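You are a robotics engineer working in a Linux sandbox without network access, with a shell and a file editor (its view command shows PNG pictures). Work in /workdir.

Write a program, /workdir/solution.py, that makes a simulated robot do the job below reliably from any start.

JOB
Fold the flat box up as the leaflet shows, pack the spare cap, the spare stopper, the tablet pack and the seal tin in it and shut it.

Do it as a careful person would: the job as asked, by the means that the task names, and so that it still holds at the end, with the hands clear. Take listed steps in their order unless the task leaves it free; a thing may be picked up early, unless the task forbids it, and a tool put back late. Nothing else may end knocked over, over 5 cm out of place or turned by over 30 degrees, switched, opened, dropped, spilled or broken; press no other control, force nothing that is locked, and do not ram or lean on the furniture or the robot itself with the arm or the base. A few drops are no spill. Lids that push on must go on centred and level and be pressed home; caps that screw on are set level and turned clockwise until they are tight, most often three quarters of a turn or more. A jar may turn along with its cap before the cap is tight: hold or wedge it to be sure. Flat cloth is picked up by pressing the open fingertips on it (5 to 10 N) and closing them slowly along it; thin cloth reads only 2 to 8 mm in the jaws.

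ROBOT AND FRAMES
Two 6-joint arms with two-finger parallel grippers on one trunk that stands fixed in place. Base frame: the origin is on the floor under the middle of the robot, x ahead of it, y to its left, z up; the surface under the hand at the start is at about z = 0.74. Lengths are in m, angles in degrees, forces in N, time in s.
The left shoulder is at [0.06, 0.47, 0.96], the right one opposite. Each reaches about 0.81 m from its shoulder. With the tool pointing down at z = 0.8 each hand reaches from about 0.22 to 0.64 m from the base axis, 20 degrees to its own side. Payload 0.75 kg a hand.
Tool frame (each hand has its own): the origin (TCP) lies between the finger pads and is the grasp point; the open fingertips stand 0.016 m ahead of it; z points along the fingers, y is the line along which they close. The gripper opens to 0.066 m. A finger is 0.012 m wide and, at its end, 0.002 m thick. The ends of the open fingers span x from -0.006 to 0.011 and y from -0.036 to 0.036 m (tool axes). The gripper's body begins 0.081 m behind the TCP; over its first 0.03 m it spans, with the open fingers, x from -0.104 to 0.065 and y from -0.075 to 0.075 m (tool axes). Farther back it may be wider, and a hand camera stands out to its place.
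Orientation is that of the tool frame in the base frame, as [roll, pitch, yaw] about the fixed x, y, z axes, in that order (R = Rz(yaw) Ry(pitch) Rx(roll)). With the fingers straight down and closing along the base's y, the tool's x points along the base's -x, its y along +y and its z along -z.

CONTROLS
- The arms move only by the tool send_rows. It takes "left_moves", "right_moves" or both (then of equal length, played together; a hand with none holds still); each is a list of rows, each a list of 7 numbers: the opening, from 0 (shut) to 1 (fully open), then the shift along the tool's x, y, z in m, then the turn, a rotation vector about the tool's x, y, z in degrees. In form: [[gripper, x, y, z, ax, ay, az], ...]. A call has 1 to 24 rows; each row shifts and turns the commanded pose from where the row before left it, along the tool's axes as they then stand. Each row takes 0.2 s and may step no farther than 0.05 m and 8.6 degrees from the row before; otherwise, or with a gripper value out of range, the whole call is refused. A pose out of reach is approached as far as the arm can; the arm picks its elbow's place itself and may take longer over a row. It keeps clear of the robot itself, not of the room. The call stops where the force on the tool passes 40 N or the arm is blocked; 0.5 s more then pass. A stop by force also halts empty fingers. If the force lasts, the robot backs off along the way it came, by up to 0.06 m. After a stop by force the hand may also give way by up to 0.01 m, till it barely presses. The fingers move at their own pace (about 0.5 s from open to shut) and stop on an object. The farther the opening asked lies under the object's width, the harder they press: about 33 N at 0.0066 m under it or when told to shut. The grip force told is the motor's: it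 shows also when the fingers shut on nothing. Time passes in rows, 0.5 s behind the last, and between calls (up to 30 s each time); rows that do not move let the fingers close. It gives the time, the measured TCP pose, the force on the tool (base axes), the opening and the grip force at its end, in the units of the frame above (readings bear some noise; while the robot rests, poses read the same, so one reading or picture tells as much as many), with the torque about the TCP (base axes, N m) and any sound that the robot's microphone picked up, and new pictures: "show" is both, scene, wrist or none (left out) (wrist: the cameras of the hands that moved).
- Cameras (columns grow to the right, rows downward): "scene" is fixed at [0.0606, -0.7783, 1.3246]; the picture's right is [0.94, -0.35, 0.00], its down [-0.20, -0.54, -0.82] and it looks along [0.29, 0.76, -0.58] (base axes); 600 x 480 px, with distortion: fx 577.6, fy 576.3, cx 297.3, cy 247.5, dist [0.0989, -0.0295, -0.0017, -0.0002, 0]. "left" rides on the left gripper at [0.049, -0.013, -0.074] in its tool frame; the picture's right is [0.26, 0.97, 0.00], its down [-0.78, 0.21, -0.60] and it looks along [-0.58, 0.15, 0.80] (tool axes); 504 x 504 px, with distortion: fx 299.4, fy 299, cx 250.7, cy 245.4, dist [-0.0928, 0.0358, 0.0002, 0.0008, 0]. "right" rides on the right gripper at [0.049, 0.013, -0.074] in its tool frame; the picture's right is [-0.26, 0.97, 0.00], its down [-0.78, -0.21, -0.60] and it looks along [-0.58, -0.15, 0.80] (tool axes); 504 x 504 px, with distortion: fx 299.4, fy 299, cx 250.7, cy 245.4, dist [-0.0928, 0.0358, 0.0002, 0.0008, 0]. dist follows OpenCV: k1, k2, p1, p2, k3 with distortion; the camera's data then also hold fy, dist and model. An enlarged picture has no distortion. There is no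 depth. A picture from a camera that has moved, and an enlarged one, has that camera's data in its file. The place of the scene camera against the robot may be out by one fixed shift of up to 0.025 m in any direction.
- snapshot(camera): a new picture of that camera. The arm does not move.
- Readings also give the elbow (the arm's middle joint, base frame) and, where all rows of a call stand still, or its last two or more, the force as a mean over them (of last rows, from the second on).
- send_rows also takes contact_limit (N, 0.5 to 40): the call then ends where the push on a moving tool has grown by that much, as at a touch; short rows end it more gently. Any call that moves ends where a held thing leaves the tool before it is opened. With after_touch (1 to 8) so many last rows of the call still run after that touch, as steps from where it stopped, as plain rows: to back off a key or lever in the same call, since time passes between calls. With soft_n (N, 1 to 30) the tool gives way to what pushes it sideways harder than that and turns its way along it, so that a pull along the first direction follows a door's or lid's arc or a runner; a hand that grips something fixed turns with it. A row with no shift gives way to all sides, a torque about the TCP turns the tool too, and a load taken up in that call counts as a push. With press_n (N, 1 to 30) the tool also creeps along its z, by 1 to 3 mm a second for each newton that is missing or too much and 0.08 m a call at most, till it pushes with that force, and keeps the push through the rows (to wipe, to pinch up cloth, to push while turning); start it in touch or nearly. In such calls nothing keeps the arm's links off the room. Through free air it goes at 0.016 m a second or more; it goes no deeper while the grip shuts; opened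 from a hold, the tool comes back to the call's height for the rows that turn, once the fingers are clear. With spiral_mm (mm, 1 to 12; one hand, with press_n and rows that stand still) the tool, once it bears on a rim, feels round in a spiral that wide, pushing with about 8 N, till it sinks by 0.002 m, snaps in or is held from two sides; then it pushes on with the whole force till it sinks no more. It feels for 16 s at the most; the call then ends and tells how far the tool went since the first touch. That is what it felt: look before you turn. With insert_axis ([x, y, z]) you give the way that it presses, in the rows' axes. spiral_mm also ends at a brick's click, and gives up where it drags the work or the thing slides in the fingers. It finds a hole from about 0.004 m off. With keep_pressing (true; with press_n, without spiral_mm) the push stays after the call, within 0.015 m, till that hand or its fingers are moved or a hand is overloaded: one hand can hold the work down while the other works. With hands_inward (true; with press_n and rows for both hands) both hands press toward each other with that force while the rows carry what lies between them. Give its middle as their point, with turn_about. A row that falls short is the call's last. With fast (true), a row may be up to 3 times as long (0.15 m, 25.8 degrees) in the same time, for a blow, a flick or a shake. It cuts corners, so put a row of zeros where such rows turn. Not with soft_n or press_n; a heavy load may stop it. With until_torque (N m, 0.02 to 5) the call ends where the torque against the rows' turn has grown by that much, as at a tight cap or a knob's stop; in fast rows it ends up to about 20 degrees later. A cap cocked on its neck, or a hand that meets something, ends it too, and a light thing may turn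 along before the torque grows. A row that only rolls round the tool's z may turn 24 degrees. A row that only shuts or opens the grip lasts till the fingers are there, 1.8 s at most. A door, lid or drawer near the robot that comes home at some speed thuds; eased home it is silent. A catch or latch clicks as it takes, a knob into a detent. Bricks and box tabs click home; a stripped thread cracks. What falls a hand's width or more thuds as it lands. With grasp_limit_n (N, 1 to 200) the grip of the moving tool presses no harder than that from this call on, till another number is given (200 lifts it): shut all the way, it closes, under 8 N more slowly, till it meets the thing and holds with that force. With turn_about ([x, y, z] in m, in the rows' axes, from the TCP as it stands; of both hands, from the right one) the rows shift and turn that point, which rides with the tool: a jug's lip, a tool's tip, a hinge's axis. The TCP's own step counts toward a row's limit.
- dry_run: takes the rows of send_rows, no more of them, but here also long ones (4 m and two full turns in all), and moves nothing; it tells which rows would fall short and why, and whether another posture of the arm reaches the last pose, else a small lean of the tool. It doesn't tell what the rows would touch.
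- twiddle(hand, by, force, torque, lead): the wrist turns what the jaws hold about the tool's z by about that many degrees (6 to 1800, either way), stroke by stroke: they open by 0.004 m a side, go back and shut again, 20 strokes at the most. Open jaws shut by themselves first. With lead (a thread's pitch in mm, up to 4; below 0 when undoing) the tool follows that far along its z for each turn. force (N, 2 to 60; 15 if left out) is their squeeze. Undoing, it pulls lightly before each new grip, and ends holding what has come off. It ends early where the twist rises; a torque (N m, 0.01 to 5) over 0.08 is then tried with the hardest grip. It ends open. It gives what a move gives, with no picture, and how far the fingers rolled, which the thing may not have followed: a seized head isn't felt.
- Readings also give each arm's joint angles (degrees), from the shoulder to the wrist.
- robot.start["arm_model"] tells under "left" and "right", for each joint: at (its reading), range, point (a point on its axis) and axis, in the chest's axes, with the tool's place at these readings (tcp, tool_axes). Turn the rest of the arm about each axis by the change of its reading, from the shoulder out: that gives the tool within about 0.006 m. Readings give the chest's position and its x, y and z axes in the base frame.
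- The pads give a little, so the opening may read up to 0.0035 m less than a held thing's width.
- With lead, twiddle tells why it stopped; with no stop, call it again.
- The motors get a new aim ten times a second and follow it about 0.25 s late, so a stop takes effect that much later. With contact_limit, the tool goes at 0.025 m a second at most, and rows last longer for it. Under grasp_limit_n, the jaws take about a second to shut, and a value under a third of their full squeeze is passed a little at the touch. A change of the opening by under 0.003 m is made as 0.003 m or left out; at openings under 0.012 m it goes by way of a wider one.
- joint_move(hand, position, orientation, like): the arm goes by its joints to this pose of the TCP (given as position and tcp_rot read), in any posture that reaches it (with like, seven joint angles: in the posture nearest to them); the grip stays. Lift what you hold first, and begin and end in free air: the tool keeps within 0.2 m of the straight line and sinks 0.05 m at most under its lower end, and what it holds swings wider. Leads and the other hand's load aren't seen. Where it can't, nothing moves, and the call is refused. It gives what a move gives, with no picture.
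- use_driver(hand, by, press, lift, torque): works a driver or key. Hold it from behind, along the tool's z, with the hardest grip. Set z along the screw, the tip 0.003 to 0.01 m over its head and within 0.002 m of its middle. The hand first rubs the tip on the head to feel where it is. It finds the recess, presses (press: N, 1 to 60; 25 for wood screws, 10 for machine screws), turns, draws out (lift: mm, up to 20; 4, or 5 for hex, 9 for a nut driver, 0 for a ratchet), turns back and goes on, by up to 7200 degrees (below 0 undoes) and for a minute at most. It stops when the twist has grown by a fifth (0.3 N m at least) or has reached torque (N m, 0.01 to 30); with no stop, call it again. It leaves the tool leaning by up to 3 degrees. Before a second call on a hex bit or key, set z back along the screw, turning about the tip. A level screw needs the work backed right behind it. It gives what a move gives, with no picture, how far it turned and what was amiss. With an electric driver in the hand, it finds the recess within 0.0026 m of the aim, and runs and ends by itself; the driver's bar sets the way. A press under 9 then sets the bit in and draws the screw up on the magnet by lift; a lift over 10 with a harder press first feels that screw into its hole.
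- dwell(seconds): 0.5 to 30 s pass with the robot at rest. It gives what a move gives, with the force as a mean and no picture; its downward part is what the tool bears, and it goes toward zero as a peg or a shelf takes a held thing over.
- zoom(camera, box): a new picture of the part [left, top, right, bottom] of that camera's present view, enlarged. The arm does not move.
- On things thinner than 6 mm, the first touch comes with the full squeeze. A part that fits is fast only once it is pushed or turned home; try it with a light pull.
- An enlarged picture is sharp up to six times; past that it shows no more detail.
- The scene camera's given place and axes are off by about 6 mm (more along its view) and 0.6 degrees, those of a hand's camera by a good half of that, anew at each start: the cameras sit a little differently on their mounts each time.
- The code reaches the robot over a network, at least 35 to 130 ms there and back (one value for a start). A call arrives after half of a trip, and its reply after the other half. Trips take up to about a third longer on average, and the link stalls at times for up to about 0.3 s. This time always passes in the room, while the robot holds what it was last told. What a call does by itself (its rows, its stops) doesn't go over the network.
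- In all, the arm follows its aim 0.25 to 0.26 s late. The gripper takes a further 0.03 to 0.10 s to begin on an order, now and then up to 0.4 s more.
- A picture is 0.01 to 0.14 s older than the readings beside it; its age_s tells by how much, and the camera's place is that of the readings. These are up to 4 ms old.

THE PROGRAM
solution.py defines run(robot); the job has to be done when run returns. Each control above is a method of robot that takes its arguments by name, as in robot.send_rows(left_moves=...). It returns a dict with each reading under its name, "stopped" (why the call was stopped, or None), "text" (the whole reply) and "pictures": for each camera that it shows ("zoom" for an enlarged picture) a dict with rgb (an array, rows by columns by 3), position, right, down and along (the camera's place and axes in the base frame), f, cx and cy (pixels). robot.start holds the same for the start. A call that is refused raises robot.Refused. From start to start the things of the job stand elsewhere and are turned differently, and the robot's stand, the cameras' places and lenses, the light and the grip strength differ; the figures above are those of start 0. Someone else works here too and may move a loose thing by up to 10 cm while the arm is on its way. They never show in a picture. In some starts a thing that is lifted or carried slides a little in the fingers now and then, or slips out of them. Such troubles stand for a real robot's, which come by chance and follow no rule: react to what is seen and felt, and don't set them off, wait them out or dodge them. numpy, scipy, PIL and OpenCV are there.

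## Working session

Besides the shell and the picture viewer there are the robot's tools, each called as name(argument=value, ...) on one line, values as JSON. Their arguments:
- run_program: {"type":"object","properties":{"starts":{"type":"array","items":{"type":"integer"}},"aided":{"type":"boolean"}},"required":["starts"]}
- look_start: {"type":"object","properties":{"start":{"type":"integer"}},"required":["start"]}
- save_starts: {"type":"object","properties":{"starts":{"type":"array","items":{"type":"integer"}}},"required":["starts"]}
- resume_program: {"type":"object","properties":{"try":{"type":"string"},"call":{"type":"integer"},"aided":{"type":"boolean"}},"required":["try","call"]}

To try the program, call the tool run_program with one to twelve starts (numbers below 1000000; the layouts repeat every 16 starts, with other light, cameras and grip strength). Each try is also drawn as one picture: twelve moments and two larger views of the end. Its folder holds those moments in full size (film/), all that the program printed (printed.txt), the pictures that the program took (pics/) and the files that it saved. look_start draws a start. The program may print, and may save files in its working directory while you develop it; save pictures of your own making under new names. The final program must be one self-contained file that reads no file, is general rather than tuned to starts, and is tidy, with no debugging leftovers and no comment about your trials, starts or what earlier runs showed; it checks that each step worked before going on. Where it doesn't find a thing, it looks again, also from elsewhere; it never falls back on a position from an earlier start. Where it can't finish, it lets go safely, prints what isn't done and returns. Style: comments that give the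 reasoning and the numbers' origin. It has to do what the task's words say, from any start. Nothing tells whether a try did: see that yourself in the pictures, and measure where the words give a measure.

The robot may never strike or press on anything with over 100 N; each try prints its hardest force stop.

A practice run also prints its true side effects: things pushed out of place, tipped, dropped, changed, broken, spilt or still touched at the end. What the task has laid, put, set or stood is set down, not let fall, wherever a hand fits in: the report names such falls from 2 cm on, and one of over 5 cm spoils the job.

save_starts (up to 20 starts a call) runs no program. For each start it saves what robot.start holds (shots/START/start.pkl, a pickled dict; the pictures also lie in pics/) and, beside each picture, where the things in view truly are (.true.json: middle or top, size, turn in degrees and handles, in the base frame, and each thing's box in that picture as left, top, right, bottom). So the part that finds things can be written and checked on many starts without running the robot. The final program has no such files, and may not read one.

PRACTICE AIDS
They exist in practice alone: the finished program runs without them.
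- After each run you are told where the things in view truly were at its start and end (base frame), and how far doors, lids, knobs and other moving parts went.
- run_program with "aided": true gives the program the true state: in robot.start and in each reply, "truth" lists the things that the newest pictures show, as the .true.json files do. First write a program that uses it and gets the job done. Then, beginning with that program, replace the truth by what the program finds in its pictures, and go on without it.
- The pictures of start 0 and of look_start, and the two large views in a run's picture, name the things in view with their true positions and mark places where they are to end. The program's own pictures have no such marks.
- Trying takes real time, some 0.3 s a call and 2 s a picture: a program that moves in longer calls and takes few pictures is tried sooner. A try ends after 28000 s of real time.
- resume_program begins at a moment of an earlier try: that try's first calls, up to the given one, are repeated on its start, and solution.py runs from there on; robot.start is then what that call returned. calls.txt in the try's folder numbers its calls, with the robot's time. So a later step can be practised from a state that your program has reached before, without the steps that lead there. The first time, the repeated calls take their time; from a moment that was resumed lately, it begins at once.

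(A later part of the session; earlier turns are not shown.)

```bash
cd /workdir; cat src/c_move.py
```

```text
# --------------------------------------------------------------------------------------------------
# Moving
# --------------------------------------------------------------------------------------------------
PLATFORM = (190.0, 835.0)       # x of the front edge, z of the top of the plate that the arms stand on
FINGER_BALLS = 2 * len(FINGER)


class Stopped(Trouble):
    """The robot ended a call early."""


class Mover:
    """Plans and plays paths for one or both hands."""

    def __init__(self, robot):
        self.robot = robot
        self.reading = robot.start
        self.arms = {h: Arm(h, robot.start) for h in HANDS}
        self.box = None
        self.far_limit = lambda y: np.full(np.shape(y), 520.0)
        self.heard = ""

    def take(self, reading):
        self.reading = reading
        self.heard += str(reading.get("heard") or "")
        for arm in self.arms.values():
            arm.read(reading)

    def wait(self, seconds):
        self.take(self.robot.dwell(seconds=seconds))

    def room(self, arm, q, g):
        """The gap that the arm leaves to the platform and to the leaflet, which leans back by at least 1 in 2."""
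        p, r = arm.balls(q, g)
        platform = np.hypot(np.maximum(p[:, 0] - PLATFORM[0], 0), np.maximum(p[:, 2] - PLATFORM[1], 0))
        leaflet = 0.9 * (self.far_limit(p[:, 1]) + 0.5 * (p[:, 2] - TABLE) - p[:, 0])
        return (np.minimum(platform, leaflet) - r).min()

    def clearance(self, arm, q, g):
        """The gap to everything: the room, the things on the table (up to 30 mm high), the box and the other arm."""
        p, r = arm.balls(q, g)
        second = self.arms[other(arm.name)]
        p2, r2 = second.balls(second.aim, second.goal.g)
        gaps = np.minimum(p[:, 2] - TABLE - 30, (norm(p[:, None] - p2, axis=2) - r2).min(1))
        if self.box:
            gaps = np.minimum(gaps, self.box.distance(p))
        return min((gaps - r).min(), self.room(arm, q, g))

    def straight(self, arm, poses, pace):
        """Joint angles along straight lines through the poses, at `pace` mm a row at the most."""
        path, last, q = [], arm.goal, arm.aim
        for pose in poses:
            last = Pose(last.tcp + last.R @ pose.at, last.R, last.g, pose.at, last.push)
            n = int(np.ceil(max(norm(pose.p - last.p) / pace, deg(norm(logm(last.R.T @ pose.R))) / min(7, pace),
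                                norm(pose.push - last.push) / 4, abs(pose.g - last.g) / max(2 * pace, 8), 1)))
            for i in range(1, n + 1):
                step = last.toward(pose, i / n)
                q = arm.solve(step, q)
                if not within(q) and not within(q, -3):
                    raise Trouble(f"the {arm.name} arm does not reach {step.p.round()}")
                path.append((q, step))
            last = pose
        return path

    def route(self, arm, pose):
        """A way through free air, straight in the joints, with the shoulder raised on the way as far as it takes."""
        end = arm.solve(pose)
        if not within(end):
            raise Trouble(f"the {arm.name} arm does not reach {pose.p.round()}")
        enough = min(20, self.clearance(arm, arm.aim, arm.goal.g) - 2, self.clearance(arm, end, pose.g) - 2)
        ways = []
        for raised in (0, 8, 16, 26, 38):
            lift = rad(raised) * vec(0, -1, 0.5, 0, 0, 0)
            stops, way = [arm.aim, arm.aim + lift, end + lift, end], []
            for a, b in zip(stops, stops[1:]):
                n = np.ceil(max(norm(chain(a)[0] - chain(b)[0]) / 35, deg(np.abs(b - a)).max() / 7))
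                way += list(np.linspace(a, b, int(n) + 1)[1:])
            way = way or [end]
            openings = np.linspace(arm.goal.g, pose.g, len(way) + 1)[1:]
            gap = min(self.clearance(arm, q, g) for q, g in zip(way, openings))
            ways.append((gap, [(q, pose.but(g=g)) for q, g in zip(way, openings)]))
            if gap >= enough:
                break
        gap, way = max(ways, key=lambda w: w[0])
        if gap < min(enough, 0) - 5:
            raise Trouble(f"the {arm.name} arm finds no free way to {pose.p.round()}")
        return way

    def play(self, paths, rest=0, **options):
        """Sends the paths, stretched to one length, in as many calls as they need."""
        n = max(map(len, paths.values()))
        rows = {h: [] for h in paths}
        for i in range(1, n + rest + 1):
            steps = {}
            for h, path in paths.items():
                arm, k = self.arms[h], min(i, n) * len(path) // n
                steps[h] = arm.step(*(path[k - 1] if k else (arm.aim, arm.goal)))
            parts = int(max(max(norm(d) / 48, deg(norm(w)) / 8.4) for d, _, w in steps.values())) + 1
            for h, (d, R, w) in steps.items():
                for k in range(parts):
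                    shift = (R @ expm(w * k / parts)).T @ d / parts / 1000
                    rows[h].append([float(x) for x in (np.clip(self.arms[h].goal.g / SPAN, 0, 1), *shift, *deg(w / parts))])
        total = max(map(len, rows.values()))
        show = options.pop("show", None)
        for i in range(0, total, 24):
            if show and i + 24 >= total:
                options["show"] = show
            self.take(self.robot.send_rows(**{h + "_moves": r[i:i + 24] for h, r in rows.items()}, **options))
            if self.reading["stopped"]:
                for h in paths:
                    self.arms[h].settle()
                raise Stopped(self.reading["stopped"])
        for h in paths:
            # Near a straight wrist the arm may roll its forearm over; the same pose then has other angles.
            arm = self.arms[h]
            arm.aim = unchain(*chain(arm.aim)[:2], arm.q)

    def go(self, pace=30, rest=0, free=False, **targets):
        """Straight lines through one or more poses for each hand named; other keywords go to send_rows."""
        options = {k: targets.pop(k) for k in list(targets) if k not in HANDS}
        self.play({h: self.straight(self.arms[h], t if isinstance(t, list) else [t], pace) for h, t in targets.items()},
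                  rest, **options)
        if free:
            for h in targets:
                self.arms[h].learn()

    def move(self, hand, poses, pace=30, **options):
        self.go(pace, **{hand: poses}, **options)

    def hover(self, hand, pose):
        """Goes through free air.  Where the robot keeps clear of itself it cuts a command short without a word."""
        arm = self.arms[hand]
        for _ in range(3):
            self.play({hand: self.route(arm, pose)})
            if norm(arm.point() - pose.p) < 16:
                return arm.learn()
            self.note(("short", hand, arm.point() - pose.p))
            arm.settle()
        raise Trouble(f"the {hand} hand does not get to {pose.p.round()}")

    def grip(self, hand, g, limit=None):
        """Only the fingers move; a row without a step lasts till they are there.  Returns the opening."""
        arm = self.arms[hand]
        arm.goal = arm.goal.but(g=g)
        options = {"grasp_limit_n": limit} if limit else {}
        self.take(self.robot.send_rows(**{hand + "_moves": [[g / SPAN, 0, 0, 0, 0, 0, 0]] * 2}, **options))
        return arm.width

    def lift_clear(self, *hands, height=90):
        """Takes the push off and goes straight up."""
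        goals = {h: self.arms[h].goal for h in hands}
        self.go(20, **{h: [p.slack(4 * UP), p.slack(max(TABLE + height - p.p[2], 5) * UP)] for h, p in goals.items()})

    def stand_by(self, *hands):
        for h in hands:
            side = self.arms[h].side
            pose = Pose(vec(310, 370 * side, TABLE + 170), rot_z(rad(-30 * side)) @ DOWN, self.arms[h].goal.g)
            if norm(self.arms[h].goal.tcp - pose.tcp) > 5:
                self.hover(h, pose)

    def viewpoint(self, hand, target, offset, heading):
        """The pose that puts the hand's camera at target + offset, with the picture's lower edge toward `heading`.

        The target shows 24 degrees off the tool's z, in the middle of the part that the open fingers leave free.
        """
        R = tool(-offset, np.cross(UP, heading)) @ rot_y(rad(24))
        return Pose(target + offset, R, SPAN, at=self.arms[hand].mount[0])
```

```bash
cd /workdir; cat src/d_see.py
```

```text
# --------------------------------------------------------------------------------------------------
# Seeing.  Only the hand cameras are used: they can be put where the view is free.
# --------------------------------------------------------------------------------------------------
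# The table as a grid of cells, x along the first axis.
CELL, CORNER = 3.0, vec(90, -660)
GRID = np.dstack([*np.meshgrid(CORNER[0] + CELL * np.arange(240), CORNER[1] + CELL * np.arange(440), indexing="ij"),
                  np.full((240, 440), TABLE)])
# A colour cast shifts log(red / blue) alike for all things; the card lies this far above the blue table.
CARD_WARMTH = 0.83


class Picture:
    """A hand camera's picture, with the motor angles at which it was taken."""

    def __init__(self, arm, shot):
        self.arm, self.q = arm, arm.q.copy()
        self.eye, self.axes = arm.camera()
        self.focal, self.middle = vec(shot["f"], shot.get("fy", shot["f"])), vec(shot["cx"], shot["cy"])
        self.dist = shot.get("dist", np.zeros(5))
        rgb = shot["rgb"].astype(np.float32) + 1
        red, green, blue = np.log(cv2.GaussianBlur(rgb, (0, 0), 1.0)).transpose(2, 0, 1)
        self.light = (red + green + blue) / 3
        lit = self.light > np.log(30)
        counts = gaussian_filter1d(np.histogram((red - blue)[self.light > np.log(55)], np.arange(-0.7, 0.91, 0.01))[0] * 1.0, 2)
        cast = -0.695 + 0.01 * (counts[:65] + counts[83:148]).argmax()
        # Warmth is 0 on the table, 1 on card and about 0.45 on anything grey; both are close to 0.05 in greenness.
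        self.warmth, self.greenness = (red - blue - cast) / CARD_WARMTH, green - (red + blue) / 2
        plain = lit & (np.abs(self.greenness - 0.05) < 0.14)
        self.card, self.table = plain & (np.abs(self.warmth - 1.05) < 0.3), plain & (np.abs(self.warmth) < 0.2)
        # Brightness counts from that of the table; white paper may come close to its hue, but is much brighter.
        self.light -= np.median(self.light[self.table | self.card] if (self.table | self.card).any() else self.light)
        self.table &= self.light < 0.4
        # This mix is nought for the table in light and in shade, so its steps lie just on the card's edges.
        self.cover = cv2.GaussianBlur(rgb[..., 0] - np.float32(np.exp(cast)) * rgb[..., 2], (0, 0), 0.6)

    def move(self, twist):
        self.eye, self.axes = self.eye + twist[:3], expm(twist[3:]) @ self.axes

    def pixels(self, points):
        p = (points - self.eye) @ self.axes
        xy = p[..., :2] / np.maximum(p[..., 2:], 1)
        r2 = np.minimum((xy ** 2).sum(-1, keepdims=True), 2)
        k1, k2, p1, p2 = self.dist[:4]
        xy = xy * (1 + k1 * r2 + k2 * r2 ** 2 + 2 * (xy @ vec(p2, p1))[..., None]) + r2 * vec(p2, p1)
        return xy * self.focal + self.middle

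    def sample(self, image, points):
        """The image's values at these points in space; nought outside the picture."""
        pixels = self.pixels(points)
        return map_coordinates(np.float32(image), [pixels[..., 1], pixels[..., 0]], order=1)

    def evidence(self):
        """For each cell of the table: 1 if its ray shows card, -1 if bare table, else 0."""
        return self.sample(1.0 * self.card - self.table, GRID)

    def shadow(self, solids, twist=np.zeros(6)):
        """The cells that these convex solids hide from the camera, were it moved by the twist."""
        mask, turn = np.zeros(GRID.shape[:2], np.uint8), expm(twist[3:])
        for corners in solids:
            rays = (corners - self.eye - twist[:3]) @ turn
            cells = (self.eye[:2] + rays[:, :2] * (self.eye[2] - TABLE) / np.maximum(-rays[:, 2:], 15) - CORNER) / CELL
            cv2.fillConvexPoly(mask, cv2.convexHull(np.int32(16 * cells[:, ::-1])), 1, shift=4)
        return mask

    def edges(self, box, reach):
        """Looks for the box's edges up to `reach` pixels from where they should be.

        Returns the points, their directions and panels, how far off each edge was found (mm), and how sure that is.
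        """
        points, across, panels, backed = box.contours(self.eye)
        pixel = norm(points - self.eye, axis=1) / self.focal[0]
        steps = np.arange(-reach - 4, reach + 4.1, 0.5)
        line = points[:, None] + across[:, None] * (pixel[:, None] * steps)[..., None]
        card, table, cover, light = (self.sample(image, line) for image in (self.card, self.table, self.cover, self.light))
        inner, outer, before, after = np.s_[:, :-16], np.s_[:, 16:], np.s_[:, 7:-9], np.s_[:, 9:-7]
        bare = (cover[before] - cover[after]) / np.maximum(cover[inner], 5) * (card[inner] > 0.5) * (table[outer] > 0.5)
        # Card before card shows only as a step in brightness.
        shaded = np.abs(light[before] - light[after]) * (card[inner] > 0.5) * (card[outer] > 0.5)
        strength = np.where(backed[:, None], shaded / 0.03, bare / 0.08)
        best = (strength * (1 - 0.3 * np.abs(steps[8:-8]) / reach)).argmax(1)
        inside = (best > 0) & (best < strength.shape[1] - 1)
        a, b, c = (strength[np.arange(len(best)), np.clip(best + k, 0, strength.shape[1] - 1)] for k in (-1, 0, 1))
        offset = steps[best + 8] + 0.2 * ~backed + 0.25 * np.clip((a - c) / np.minimum(a - 2 * b + c, -1e-6), -1, 1)
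        found = inside & (b > 1)
        sigma = pixel * np.where(backed, 2, 1)
        return points[found], across[found], panels[found], (offset * pixel)[found], sigma[found]


def search(score, spread, rounds=7, count=150):
    """The best offset in a normal distribution with this covariance, by drawing closer round the best draws."""
    random = np.random.default_rng(0)
    draws, scores = np.zeros((1, len(spread))), [score(np.zeros(len(spread)))]
    middle, cloud = draws[0], spread
    for _ in range(rounds):
        new = random.multivariate_normal(middle, cloud, count, method="eigh")
        draws, scores = np.vstack([draws, new]), scores + [score(d) for d in new]
        elite = draws[np.argsort(scores)[-count // 8:]]
        middle, cloud = elite[len(elite) // 2:].mean(0), 1.5 * np.cov(elite.T) + 0.1 * cloud
    return draws[np.argmax(scores)]


def refine(pictures, box, spread, wobble, reaches):
    """Fits the box and the cameras to the edges in the pictures.

    `spread` is how far each of the box's numbers may be out, `wobble` the covariance of a camera's shift and turn.
    Returns the box, the edges' information matrix, and for each edge that was found its panel and whether it fits.
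    """
    n = len(spread)
    prior = np.diag(np.r_[1 / (np.square(spread) + 1e-6), np.zeros(6 * len(pictures))])
    prior[n:, n:] = np.kron(np.eye(len(pictures)), np.linalg.inv(wobble))
    total = np.zeros(len(prior))
    for reach in reaches:
        rows, offsets, seen = [], [], []
        for i, picture in enumerate(pictures):
            points, across, panels, offset, sigma = picture.edges(box, reach)
            J = np.zeros((len(points), len(prior)))
            J[:, :n] = box.leverage(points, across, panels)
            J[:, n + 6 * i:n + 6 * i + 6] = -np.c_[across, np.cross(points - picture.eye, across)]
            rows.append(J / sigma[:, None])
            offsets.append(offset / sigma)
            seen.append(panels)
        J, offsets = np.vstack(rows), np.concatenate(offsets)
        step, scale = np.zeros(len(prior)), max(reach / 6, 0.5)
        for _ in range(10):
            left = offsets - J @ step
            weights = 1 / (scale ** 2 + left ** 2)
            information = J.T @ (J * weights[:, None])
            step = np.linalg.solve(information + prior, J.T @ (weights * offsets) - prior @ total)
        total += step
        box = box.changed(step[:n])
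        box = box.bent({k: 0.0 for k, angle in box.angles.items() if angle < 0})
        for i, picture in enumerate(pictures):
            picture.move(step[n + 6 * i:n + 6 * i + 6])
    return box, information, np.concatenate(seen), np.abs(left) < 1.2


def solids(box):
    return [box.corners(panel) for panel in PANELS]


# What a calibrated camera's place (mm) and turn may still be out by, from posture to posture.
WOBBLE = np.diag(np.r_[[0.4] * 3, rad([0.1] * 3)] ** 2)
# Sizes of an arm's errors as the task gives them: a few degrees at the wrist, some millimetres at the mounts.
ERROR_SIZES = np.r_[rad([1.5, 0.7, 0.7, 5, 2.5, 4]), [3] * 3, rad([0.6, 0.6]), [4] * 3, rad([0.3] * 3)]


class Calibration:
    """The flat blank is a target of known shape: each picture of it tells where the camera truly was."""

    def __init__(self, arms, pictures):
        self.arms, self.sightings = arms, []
        self.first = self.blank = self.find_blank(pictures)
        self.sizes = np.r_[ERROR_SIZES, ERROR_SIZES, 40, 40, 8]
        self.state, self.covariance = np.zeros(37), np.eye(37)

    @staticmethod
    def find_blank(pictures):
        """Slides the blank's outline, at all turns, over what the pictures show on the table."""
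        evidence, found = np.float32(sum(picture.evidence() for picture in pictures)), []
        for yaw in range(-180, 180, 5):
            template = np.zeros((221, 221), np.float32)
            for corners in solids(Box((0, 0), yaw)):
                cv2.fillConvexPoly(template, cv2.convexHull(np.int32(corners[:, 1::-1] / CELL + 110.5)), 1)
            score = cv2.filter2D(evidence, -1, template, borderType=cv2.BORDER_CONSTANT)
            found.append((score.max(), GRID.reshape(-1, 3)[score.argmax()], yaw))
        score, centre, yaw = max(found, key=lambda f: f[0] * (1 if abs(f[2]) < 90 else 0.9))
        if score < 0.4 * template.sum():
            raise Trouble("the flat box is not to be seen")
        return Box(centre, yaw)

    def unpack(self, state):
        x = state * self.sizes
        return dict(zip(HANDS, (x[:17], x[17:34]))), self.first.changed(x[34:])

    def misfit(self, state, sightings):
        """For each sighting, the twist from the camera as it was seen (in the blank's frame) to the camera as modelled."""
        errors, blank = self.unpack(state)
        R, t = blank.frame()
        twists = []
        for arm, q, eye, axes, _ in sightings:
            place, turned = arm.camera(q, errors[arm.name])
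            twists.append(np.r_[place - t - R @ eye, logm(turned @ (R @ axes).T)])
        return twists

    def sighting(self, picture, weight=None):
        return picture.arm, picture.q, self.blank.local(picture.eye), self.blank.frame()[0].T @ picture.axes, weight

    def doubt(self, picture):
        """The covariance of the picture's camera against the blank, as things stand."""
        sighting = [self.sighting(picture)]
        J = np.array([self.misfit(self.state + 0.01 * d, sighting)[0] for d in np.eye(37)]).T / 0.01
        return J @ self.covariance @ J.T + WOBBLE

    def add(self, picture):
        """Takes in a picture; returns whether the blank was found in it."""
        picture.eye, picture.axes = picture.arm.camera(picture.q)
        doubt, evidence, parts = self.doubt(picture), picture.evidence(), solids(self.blank)
        if deg(np.sqrt(np.trace(doubt[3:, 3:]))) > 1:
            picture.move(search(lambda twist: (evidence * picture.shadow(parts, twist)).sum(), 2 * doubt))
        _, information, _, fits = refine([picture], self.blank, np.zeros(17), 4 * doubt, (20, 14, 10, 6, 4, 3))
        if fits.sum() < 40 or fits.mean() < 0.8:
            return False
        covariance = np.linalg.inv(information[17:, 17:] / 4 + np.linalg.inv(100 * doubt)) + WOBBLE
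        self.sightings.append(self.sighting(picture, np.linalg.cholesky(np.linalg.inv(covariance)).T))
        fit = least_squares(lambda state: np.concatenate(
            [state] + [s[4] @ twist for s, twist in zip(self.sightings, self.misfit(state, self.sightings))]),
            self.state, loss="soft_l1", f_scale=2.5, max_nfev=8)
        self.state, self.covariance = fit.x, np.linalg.inv(fit.jac.T @ fit.jac)
        errors, self.blank = self.unpack(self.state)
        for hand, arm in self.arms.items():
            arm.errors = errors[hand]
        return True


def locate(pictures, box, doubts):
    """The box as the pictures show it, or None.  It is expected as `box`, but the creases in `doubts` may be bent anyhow."""
    evidence = [picture.evidence() for picture in pictures]

    def covered(box):
        parts = solids(box)
        return sum((cells * picture.shadow(parts)).sum() for picture, cells in zip(pictures, evidence))

    def matched(box):
        """Panels that stand before other card do not change the silhouette, so their edges count too."""
        total = covered(box)
        for picture in pictures:
            _, _, panels, offset, sigma = picture.edges(box, 3)
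            total += 3 * (MOVES_WITH[panels][:, [HINGES.index(k) for k in doubts]].any(1) / (1 + (offset / sigma / 2) ** 2)).sum()
        return total

    # Sides and ears sag a little while others are worked on, till the front wall locks them.
    expected = box
    loose = np.r_[6, 6, 2, [4 if k in doubts else 2 * (k in TRAY and box.angles[k] > 2 and not box.latched) for k in HINGES]]
    for spread in (15, 4):
        box = box.changed(search(lambda d: covered(box.changed(d)), np.diag([spread, spread, spread / 3]) ** 2, 5, 60))
        if len(doubts) > 1:
            bent = lambda d: box.bent({k: np.clip(expected.angles[k] + a, 0, 110) for k, a in zip(doubts, d)})
            box = bent(search(lambda d: covered(bent(d)) - 0.3 * np.abs(d).sum(), 900 * np.eye(len(doubts)), 6, 80))
        for k in doubts if len(doubts) == 1 else ():
            box = max((box.bent({k: a}) for a in range(0, 130, 3)),
                      key=lambda b: (matched if spread < 10 else covered)(b) - 0.2 * abs(b.angles[k] - expected.angles[k]))
        box, _, _, fits = refine(pictures, box, loose, WOBBLE, (8, 5, 3))
    return box if fits.sum() > 60 and fits.mean() > 0.75 else None


def disc(radius):
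    return cv2.getStructuringElement(cv2.MORPH_ELLIPSE, (2 * int(radius / CELL) + 1,) * 2)


class Table:
    """Which part of the table is free: whatever stands on it hides its blue from every side."""

    def __init__(self, pictures, blank):
        free = sum(cv2.erode(np.uint8(picture.evidence() < -0.5), disc(4)) for picture in pictures) > 0
        free |= (blank.distance(GRID.reshape(-1, 3)) < 1).reshape(free.shape)
        # Holes up to the size of the loose things are closed: those will be moved.
        self.free = cv2.morphologyEx(np.uint8(free), cv2.MORPH_CLOSE, disc(42))
        x, self.y, start = GRID[:, 0, 0], GRID[0, :, 1], int((400 - CORNER[0]) / CELL)
        self.front = np.percentile(x[start - np.cumprod(self.free[start::-1], 0).sum(0).astype(int) + 1][np.abs(self.y) < 330], 60)
        self.back = minimum_filter1d(400 + CELL * np.cumprod(self.free[start:], 0).sum(0), 15)
        self.back[self.back < 440] = 700

    def far_limit(self, y):
        return np.interp(y, self.y, self.back)


class Item:
    """One of the four things.  `colour` picks its pixels, which fill a solid from `low` to its top, `inset` smaller."""

    def __init__(self, name, length, width, height, colour, spot, closing, low=0.0, inset=0.0):
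        self.name, self.width, self.height, self.colour, self.spot, self.closing = name, width, height, colour, spot, closing
        self.round, self.radius = length == width, length / 2 if length == width else np.hypot(length, width) / 2
        ring = ([(width / 2 - inset) * bearing(a) for a in range(0, 360, 20)] if self.round else
                [vec(a * length / 2, b * width / 2, 0) for a in (-1, 1) for b in (-1, 1)])
        self.solid = np.array([p + z * UP for p in ring for z in (low, height)])
        self.place, self.yaw = None, 0.0

    def find(self, picture):
        """(misfit, foot, yaw) for each blob of this colour that has the thing's size and shape."""
        mask = cv2.morphologyEx(np.uint8(picture.sample(self.colour(picture), GRID) > 0.5), cv2.MORPH_CLOSE, disc(4))
        found = []
        for outline in cv2.findContours(cv2.morphologyEx(mask, cv2.MORPH_OPEN, disc(4)), cv2.RETR_EXTERNAL, cv2.CHAIN_APPROX_NONE)[0]:
            if not 400 < cv2.contourArea(outline) * CELL ** 2 < 9000:
                continue
            blob = cv2.fillConvexPoly(np.zeros_like(mask), cv2.convexHull(outline), 1)
            share = 1 - self.solid[:, 2].mean() / (picture.eye[2] - TABLE)
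            foot = GRID[blob > 0].mean(0) * share + (picture.eye * LEVEL + TABLE * UP) * (1 - share)
            around = np.abs(picture.evidence())[cv2.dilate(blob, disc(21)) > cv2.dilate(blob, disc(12))]
            if (np.abs(picture.pixels(foot) - picture.middle) > 235).any() or around.mean() < 0.5:
                continue
            shadows = {yaw: picture.shadow([foot + self.solid @ rot_z(rad(yaw)).T]) for yaw in range(0, 1 if self.round else 180, 2)}
            misfits = {yaw: 1 - (shadow & blob).sum() / (shadow | blob).sum() for yaw, shadow in shadows.items()}
            yaw = min(misfits, key=misfits.get)
            found.append((misfits[yaw], foot, yaw))
        return [f for f in found if f[0] < 0.3]

    def update(self, pictures, reach=1000):
        """Takes the best sighting within `reach` of where the thing was; returns whether there was one."""
        found = [f for picture in pictures for f in self.find(picture) if self.place is None or norm(f[1] - self.place) < reach]
        if found:
            _, self.place, self.yaw = min(found, key=lambda f: f[0])
        return bool(found)


def items():
    """In the order of packing, each with its place in the box (u, v) and the line along which the fingers close there.

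    The places leave 10 mm between the things, and room at the walls for the fingers, the wings and the flap.
    """
    return [Item("tablet pack", 75, 42, 20, lambda p: (p.greenness > 0.25) & (p.warmth < 0.8), (-38, -29), 90),
            Item("seal tin", 50, 50, 19, lambda p: (p.greenness > 0.22) & (p.warmth > 1.3), (40, -28), 0, low=19, inset=5.5),
            Item("spare cap", 50, 50, 24, lambda p: (p.warmth < -0.3) & (np.abs(p.greenness) < 0.25), (-36, 26), 0),
            Item("spare stopper", 39, 39, 26, lambda p: (p.light < np.where(p.warmth > 0.25, -0.4, -0.6))
                 & (np.abs(p.warmth - 0.25) < 0.5) & (p.greenness < 0.2), (36, 28), 0, low=2, inset=1.5)]
```

```bash
cd /workdir; cat src/e_work.py
```

```text
# --------------------------------------------------------------------------------------------------
# Looking round, moving the things and sliding the box
# --------------------------------------------------------------------------------------------------
HOME = Box((400, 40), 0)        # both hands reach all of the box here
GRIP_HEIGHT = 7.0               # of the fingertips over a thing's foot


class Worker(Mover):
    def __init__(self, robot):
        super().__init__(robot)
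        self.items, self.table = items(), None

    def photograph(self, **poses):
        for hand, pose in poses.items():
            self.hover(hand, pose)
        # Three rows at rest let the soft joints settle, as a picture may be older than the readings.
        self.play({h: [(self.arms[h].aim, self.arms[h].goal)] for h in poses}, rest=2, show="wrist")
        return [Picture(self.arms[h], self.reading["pictures"][h]) for h in poses]

    def free_view(self, hand, target, offset, heading):
        """This viewpoint, or the nearest one toward the hand's shoulder that is within reach and clear."""
        arm = self.arms[hand]
        for shift in range(0, 260, 20):
            nearer = shift * unit((arm.shoulder + vec(150, 0, 0) - target) * LEVEL)
            pose = self.viewpoint(hand, target + 0.5 * nearer, offset + 0.5 * nearer, heading)
            if arm.reaches(pose, 2) and self.room(arm, arm.solve(pose), SPAN) > 20:
                return pose
        raise Trouble(f"the {hand} hand finds no place to look from")

    def from_above(self, hand, place, height, turn=0):
        self.stand_by(other(hand))
        away = unit((place - self.arms[hand].shoulder) * LEVEL)
        return self.photograph(**{hand: self.free_view(hand, place, height * (UP - 0.15 * away), rot_z(rad(turn)) @ away)})

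    def survey(self):
        """Finds the blank, calibrates both arms on it, and maps the table and the things."""
        pictures = [Picture(self.arms[h], self.robot.start["pictures"][h]) for h in HANDS]
        self.stand_by("right")
        for hand, arm in self.arms.items():
            for x, y, turn in ((330, 0, 10), (400, 20, 95)):
                view = self.free_view(hand, vec(x, y * arm.side - 30, TABLE), vec(-10, 140 * arm.side, 430), bearing(-turn * arm.side))
                pictures += self.photograph(**{hand: view})
            self.stand_by(hand)
        calibration = Calibration(self.arms, pictures)
        for picture in pictures[:1:-1]:
            calibration.add(picture)
        for hand, arm in self.arms.items():
            self.box = calibration.blank
            views = sorted(self.calibration_views(arm)[:9], key=lambda view: arm.solve(view)[5])
            for view in views:
                pictures += self.photograph(**{hand: view})
                calibration.add(pictures[-1])
            if sum(sighting[0] is arm for sighting in calibration.sightings) < 6:
                raise Trouble(f"the {hand} camera does not see the flat box well enough")
            for x in (330, 470):
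                pictures += self.from_above(hand, vec(x, 370 * arm.side, TABLE), 400, 25 * arm.side * (x < 400))
            self.stand_by(hand)
        for picture in pictures:
            picture.eye, picture.axes = picture.arm.camera(picture.q)
        self.box, self.table = calibration.blank, Table(pictures, calibration.blank)
        self.far_limit = self.table.far_limit
        for item in self.items:
            item.update(pictures[2:]) or self.hunt(item)
        self.note(calibration)

    def calibration_views(self, arm):
        """Views of the blank's ends that differ in every joint; irrational steps spread them evenly."""
        views = []
        for i in range(80):
            target = self.box.at(*[(70, 100), (-60, -200), (-60, 90), (80, -190), (40, -90)][i % 5])
            away = unit((target - arm.shoulder) * LEVEL)
            offset = unit(UP - 0.35 * away + 0.6 * np.sqrt(i * 0.755 % 1) * bearing(137.5 * i)) * (260 + 90 * (i * 0.57 % 1))
            view = self.viewpoint(arm.name, target, offset, rot_z(rad(220 * (i * 0.618 % 1) - 110)) @ away)
            if arm.reaches(view, 4) and self.clearance(arm, arm.solve(view), SPAN) > 35:
                views.append(view)
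        return views

    def hunt(self, item):
        """Looks all over the table for a thing that is not where it was."""
        places = [vec(x, y, TABLE) for x in (330, 520) for y in (-430, -230, -30, 230, 430)]
        for place in sorted(places, key=lambda p: 0 if item.place is None else norm(p - item.place)):
            hand = HANDS[int(place[1] < 0)]
            if item.update(self.from_above(hand, place, 360)):
                return
        raise Trouble(f"the {item.name} is not to be seen")

    def look(self, u=0, v=-40, doubts=(), hands=HANDS):
        """Measures the box from either side of its point (u, v); `doubts` are the creases that were worked on."""
        for x, y, z in ((-30, 190, 290), (-80, 170, 350), (10, 240, 330)):
            views = {}
            for hand in sorted(hands, key=lambda h: -self.arms[h].side * self.arms[h].goal.p[1]):
                side = self.arms[hand].side
                views[hand] = self.free_view(hand, self.box.at(0.5 * u, v), vec(x - 0.5 * u, y * side, z), bearing(-80 * side))
            box = self.locate(self.photograph(**views), doubts)
            if box:
                self.box = box
                return
        raise Trouble("the box is not to be made out")

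    def locate(self, pictures, doubts):
        return locate(pictures, self.box, doubts)

    def margin(self, hand, pose):
        """How much a working pose has to spare, in mm: to the joints' limits, the room and the table's front edge."""
        arm = self.arms[hand]
        q = arm.solve(pose)
        joints = deg(np.minimum(q - Q_LOW, Q_HIGH - q)) * vec(5, 5, 1.5, 3, 3, 3)
        edge = min(pose.tcp[0], pose.p[0]) - self.table.front - 4 if pose.p[2] < TABLE + 10 else np.inf
        return min(joints.min(), 2 * (deg(abs(q[4])) - 6), self.room(arm, q, pose.g) + 8, edge)

    def choose_grasp(self, hand, item, target, closing=None):
        """The hand's axes at the thing and at the target: it leans alike at both, so that the thing stays level."""
        arm, choices = self.arms[hand], []
        others = [i for i in self.items if i is not item]

        def best(place, turns, lean, g):
            rated = []
            for turn in turns:
                pose = Pose(place + GRIP_HEIGHT * UP, rot_z(rad(turn)) @ DOWN @ rot_y(rad(lean)), g)
                q = arm.solve(pose)
                p, r = arm.balls(q, g)
                gaps = [np.hypot(np.maximum(norm((p - i.place) * LEVEL, axis=1) - i.radius, 0), np.maximum(p[:, 2] - TABLE - i.height, 0))
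                        for i in others] + [self.box.distance(p) + 5]
                spare = min(self.margin(hand, pose), self.margin(hand, pose.but(80 * UP)), (np.min(gaps, axis=0) - r)[p[:, 2] > TABLE + 15].min() + 15)
                rated.append((min(spare, 25) - 0.02 * deg(abs(q[5])), pose.R))
            return max(rated, key=lambda r: r[0])

        for lean in (0, 10, -10, 20, -20, 30, -30, 40, -40):
            here = best(item.place, range(0, 360, 15) if item.round else (item.yaw, item.yaw + 180), lean, SPAN)
            there = best(target, range(0, 360, 15) if closing is None else (closing + 90, closing - 90), lean, item.width)
            choices.append((here[0] + there[0] + 2 * min(here[0], there[0]) - 0.3 * abs(lean), here[1], there[1]))
        return max(choices, key=lambda c: c[0])[1:]

    def pick(self, item, target, closing=None):
        """Takes hold of a thing; returns the hand and the pose that sets it down at the target.

        Someone may move the thing while the arm is on its way, so the hand looks once more from just over it.
        """
        for _ in range(5):
            hand = HANDS[int(item.place[1] < 0)]
            if not item.update(self.from_above(hand, item.place, 270), 150):
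                self.hunt(item)
                continue
            R, R_there = self.choose_grasp(hand, item, target, closing)
            seen = item.place
            item.update(self.photograph(**{hand: Pose(seen + 55 * UP, R, SPAN)}), 150)
            if norm(item.place - seen) > 8:
                continue
            self.move(hand, Pose(seen + GRIP_HEIGHT * UP, R, SPAN), 10, rest=1)
            width = self.grip(hand, 0, 10)
            self.note((item.name, "gripped", round(width, 1), (item.place - seen)[:2]))
            # The pads give by up to 3.5 mm.
            if -5 < width - item.width < 3:
                return hand, Pose(target + GRIP_HEIGHT * UP, R_there, 0)
            self.grip(hand, SPAN)
            self.lift_clear(hand)
        raise Trouble(f"the {item.name} could not be gripped")

    def set_down(self, hand, item, pose, g):
        self.move(hand, pose.but(4 * UP), 12)
        self.move(hand, pose.but(push=-2 * UP), 4, rest=1)
        held = self.arms[hand].width > item.width - 8
        self.grip(hand, g)
        self.move(hand, [pose.but(up * UP, g=g) for up in (10, 75)], 15)
        if not held:
            raise Trouble(f"the {item.name} slipped out")
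        item.place = pose.p * LEVEL + TABLE * UP

    def in_the_way(self, item):
        """The blank is slid about, and the hands lean out low, over this stretch of the table."""
        return -400 < item.place[1] < 420 or self.box.distance(item.place[None])[0] < item.radius + 50

    def park(self, item):
        side = np.sign(item.place[1])
        free = cv2.erode(self.table.free, disc(item.radius + 22), borderValue=0) > 0
        places = GRID[free & (GRID[..., 1] * side > 432) & (np.abs(GRID[..., 0] - 430) < 125)]
        if not len(places):
            raise Trouble(f"there is no room to put the {item.name} aside")
        crowding = sum(np.maximum(i.radius + item.radius + 55 - norm(places - i.place, axis=1), 0) for i in self.items if i is not item)
        target = places[(norm(places - item.place, axis=1) + np.abs(places[:, 1]) + 20 * crowding).argmin()]
        hand, there = self.pick(item, target)
        here = self.arms[hand].goal
        # It goes just high enough to pass over the other things.
        self.carry(hand, [here.p + 36 * UP, there.p + 36 * UP], there)
        self.set_down(hand, item, there, SPAN)

    def carry(self, hand, points, pose):
        """Straight lines through the points; after the first the hand turns to the pose's axes, about the vertical and
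        the way round that its wrist can."""
        arm, start = self.arms[hand], self.arms[hand].goal
        q, turn = arm.solve(pose), logm(pose.R @ start.R.T)[2]
        turn += 2 * np.pi * round(((q[0] - q[5]) - (arm.aim[0] - arm.aim[5]) - turn) / (2 * np.pi))
        places = list(np.linspace(points[0], points[1], 5)) + points[2:]
        self.move(hand, start.but(p=places[0]), 15)
        self.move(hand, [start.but(p=p, R=rot_z(min(i / 4, 1) * turn) @ start.R) for i, p in enumerate(places)], 25)

    def either(self, hand, pose):
        """The pose, or the same with the hand rolled half a turn, whichever twists the wrist less."""
        return min((pose, pose.but(R=flipped(pose.R))), key=lambda p: abs(self.arms[hand].solve(p)[5]))

    def holder(self, box, hand, u, v, lean=38, g=30):
        """The pose in which a hand pins the flat card, leaning to its own side to leave room for the other."""
        own = box.way(0, self.arms[hand].side)
        z = -(UP + np.tan(rad(lean)) * own)
        return Pose(box.at(u, v, CARD + 5 * np.sin(rad(lean))), tool(z, np.cross(z, -own)), g)

    def pin(self, hand, pose, force=24):
        self.hover(hand, pose.but(80 * UP))
        self.move(hand, pose.but(15 * UP), free=True)
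        self.move(hand, [pose, pose.but(push=-force * UP, lead=False)], 6)

    def rating(self, box, keys):
        """The least margin of a step's key poses with the box lying so."""
        corners = np.vstack(solids(box))
        spare = min((self.far_limit(corners[:, 1]) + 0.5 * (corners[:, 2] - TABLE) - corners[:, 0]).min() + 4,
                    box.centre[0] - 45 - self.table.front, 25)
        for hand, pose in keys(box):
            if spare < -30:
                break
            spare = min(spare, self.margin(hand, pose))
        return spare

    def arrange(self, keys):
        """Slides the box to where the poses that `keys` gives for it are all within reach, unless they are already."""
        for _ in range(4):
            now = self.rating(self.box, keys)
            if now > 12 and abs(self.box.yaw) < 16:
                return
            cost = lambda box: 0.03 * norm(box.centre - HOME.centre) + 0.2 * abs(box.yaw) - self.rating(box, keys)
            place = lambda d: Box(HOME.centre[:2] + d[:2], np.clip(d[2], -14, 14), self.box.angles)
            goal = place(search(lambda d: -cost(place(d)), np.diag([50, 50, 7]) ** 2, 5, 48))
            self.note(("arrange", round(now), round(self.rating(goal, keys)), goal.centre[:2].round(), round(goal.yaw)))
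            if now > self.rating(goal, keys) - 5 and abs(self.box.yaw) < 16:
                return
            self.drag(goal)
            self.look()

    def drag(self, goal):
        """Both hands press on the card, far apart, and slide it: the fingers hold on card better than card on the table."""
        # The soft arms and the fingers' slip leave the box about 7 mm short, so they aim past the goal.
        shift = goal.centre - self.box.centre
        shift = shift + min(7, 0.3 * norm(shift)) * unit(shift)
        way = [self.box.changed(t * vec(*shift[:2], goal.yaw - self.box.yaw)) for t in np.linspace(0, 1, 5)]
        flat = self.box.angles["side", NEAR] + self.box.angles["side", FAR] < 20
        places = {"left": (-8, 15, 50, 100) if flat else (-8, 15), "right": (-185, -150, -220)}
        tracks = {}
        for hand in HANDS:
            options = []
            for u, v, lean in product((0, 30, -30, 60) if flat else (0, 30, -30), places[hand], (20, 35)):
                R = self.holder(HOME, hand, u, v, lean).R
                track = [self.holder(box, hand, u, v, lean).but(R=R) for box in way]
                spare = min(self.margin(hand, pose) for pose in (track[0], track[-1], track[0].but(80 * UP)))
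                options.append((min(spare, 20) - 0.01 * len(options), track))
            tracks[hand] = max(options, key=lambda o: o[0])[1]
        for hand, track in tracks.items():
            self.hover(hand, track[0].but(80 * UP))
        self.go(free=True, **{h: track[0].but(20 * UP) for h, track in tracks.items()})
        self.go(8, **{h: [track[0], track[0].but(push=-12 * UP, lead=False)] for h, track in tracks.items()})
        # The card's friction on the table, 0.35 times the press, is fed forward, or the soft arms would lag by 2 cm.
        pull = {h: 4 * unit(track[-1].p - track[0].p) * min(1, norm(track[-1].p - track[0].p) / 10) for h, track in tracks.items()}
        self.go(8, rest=2, **{h: [p.but(push=pull[h] - 12 * UP, lead=False) for p in track[1:]] for h, track in tracks.items()})
        self.box = goal
        self.note("slid")
        self.go(8, **{h: track[-1].but(push=-8 * UP, lead=False) for h, track in tracks.items()})
        self.lift_clear(*HANDS)
```

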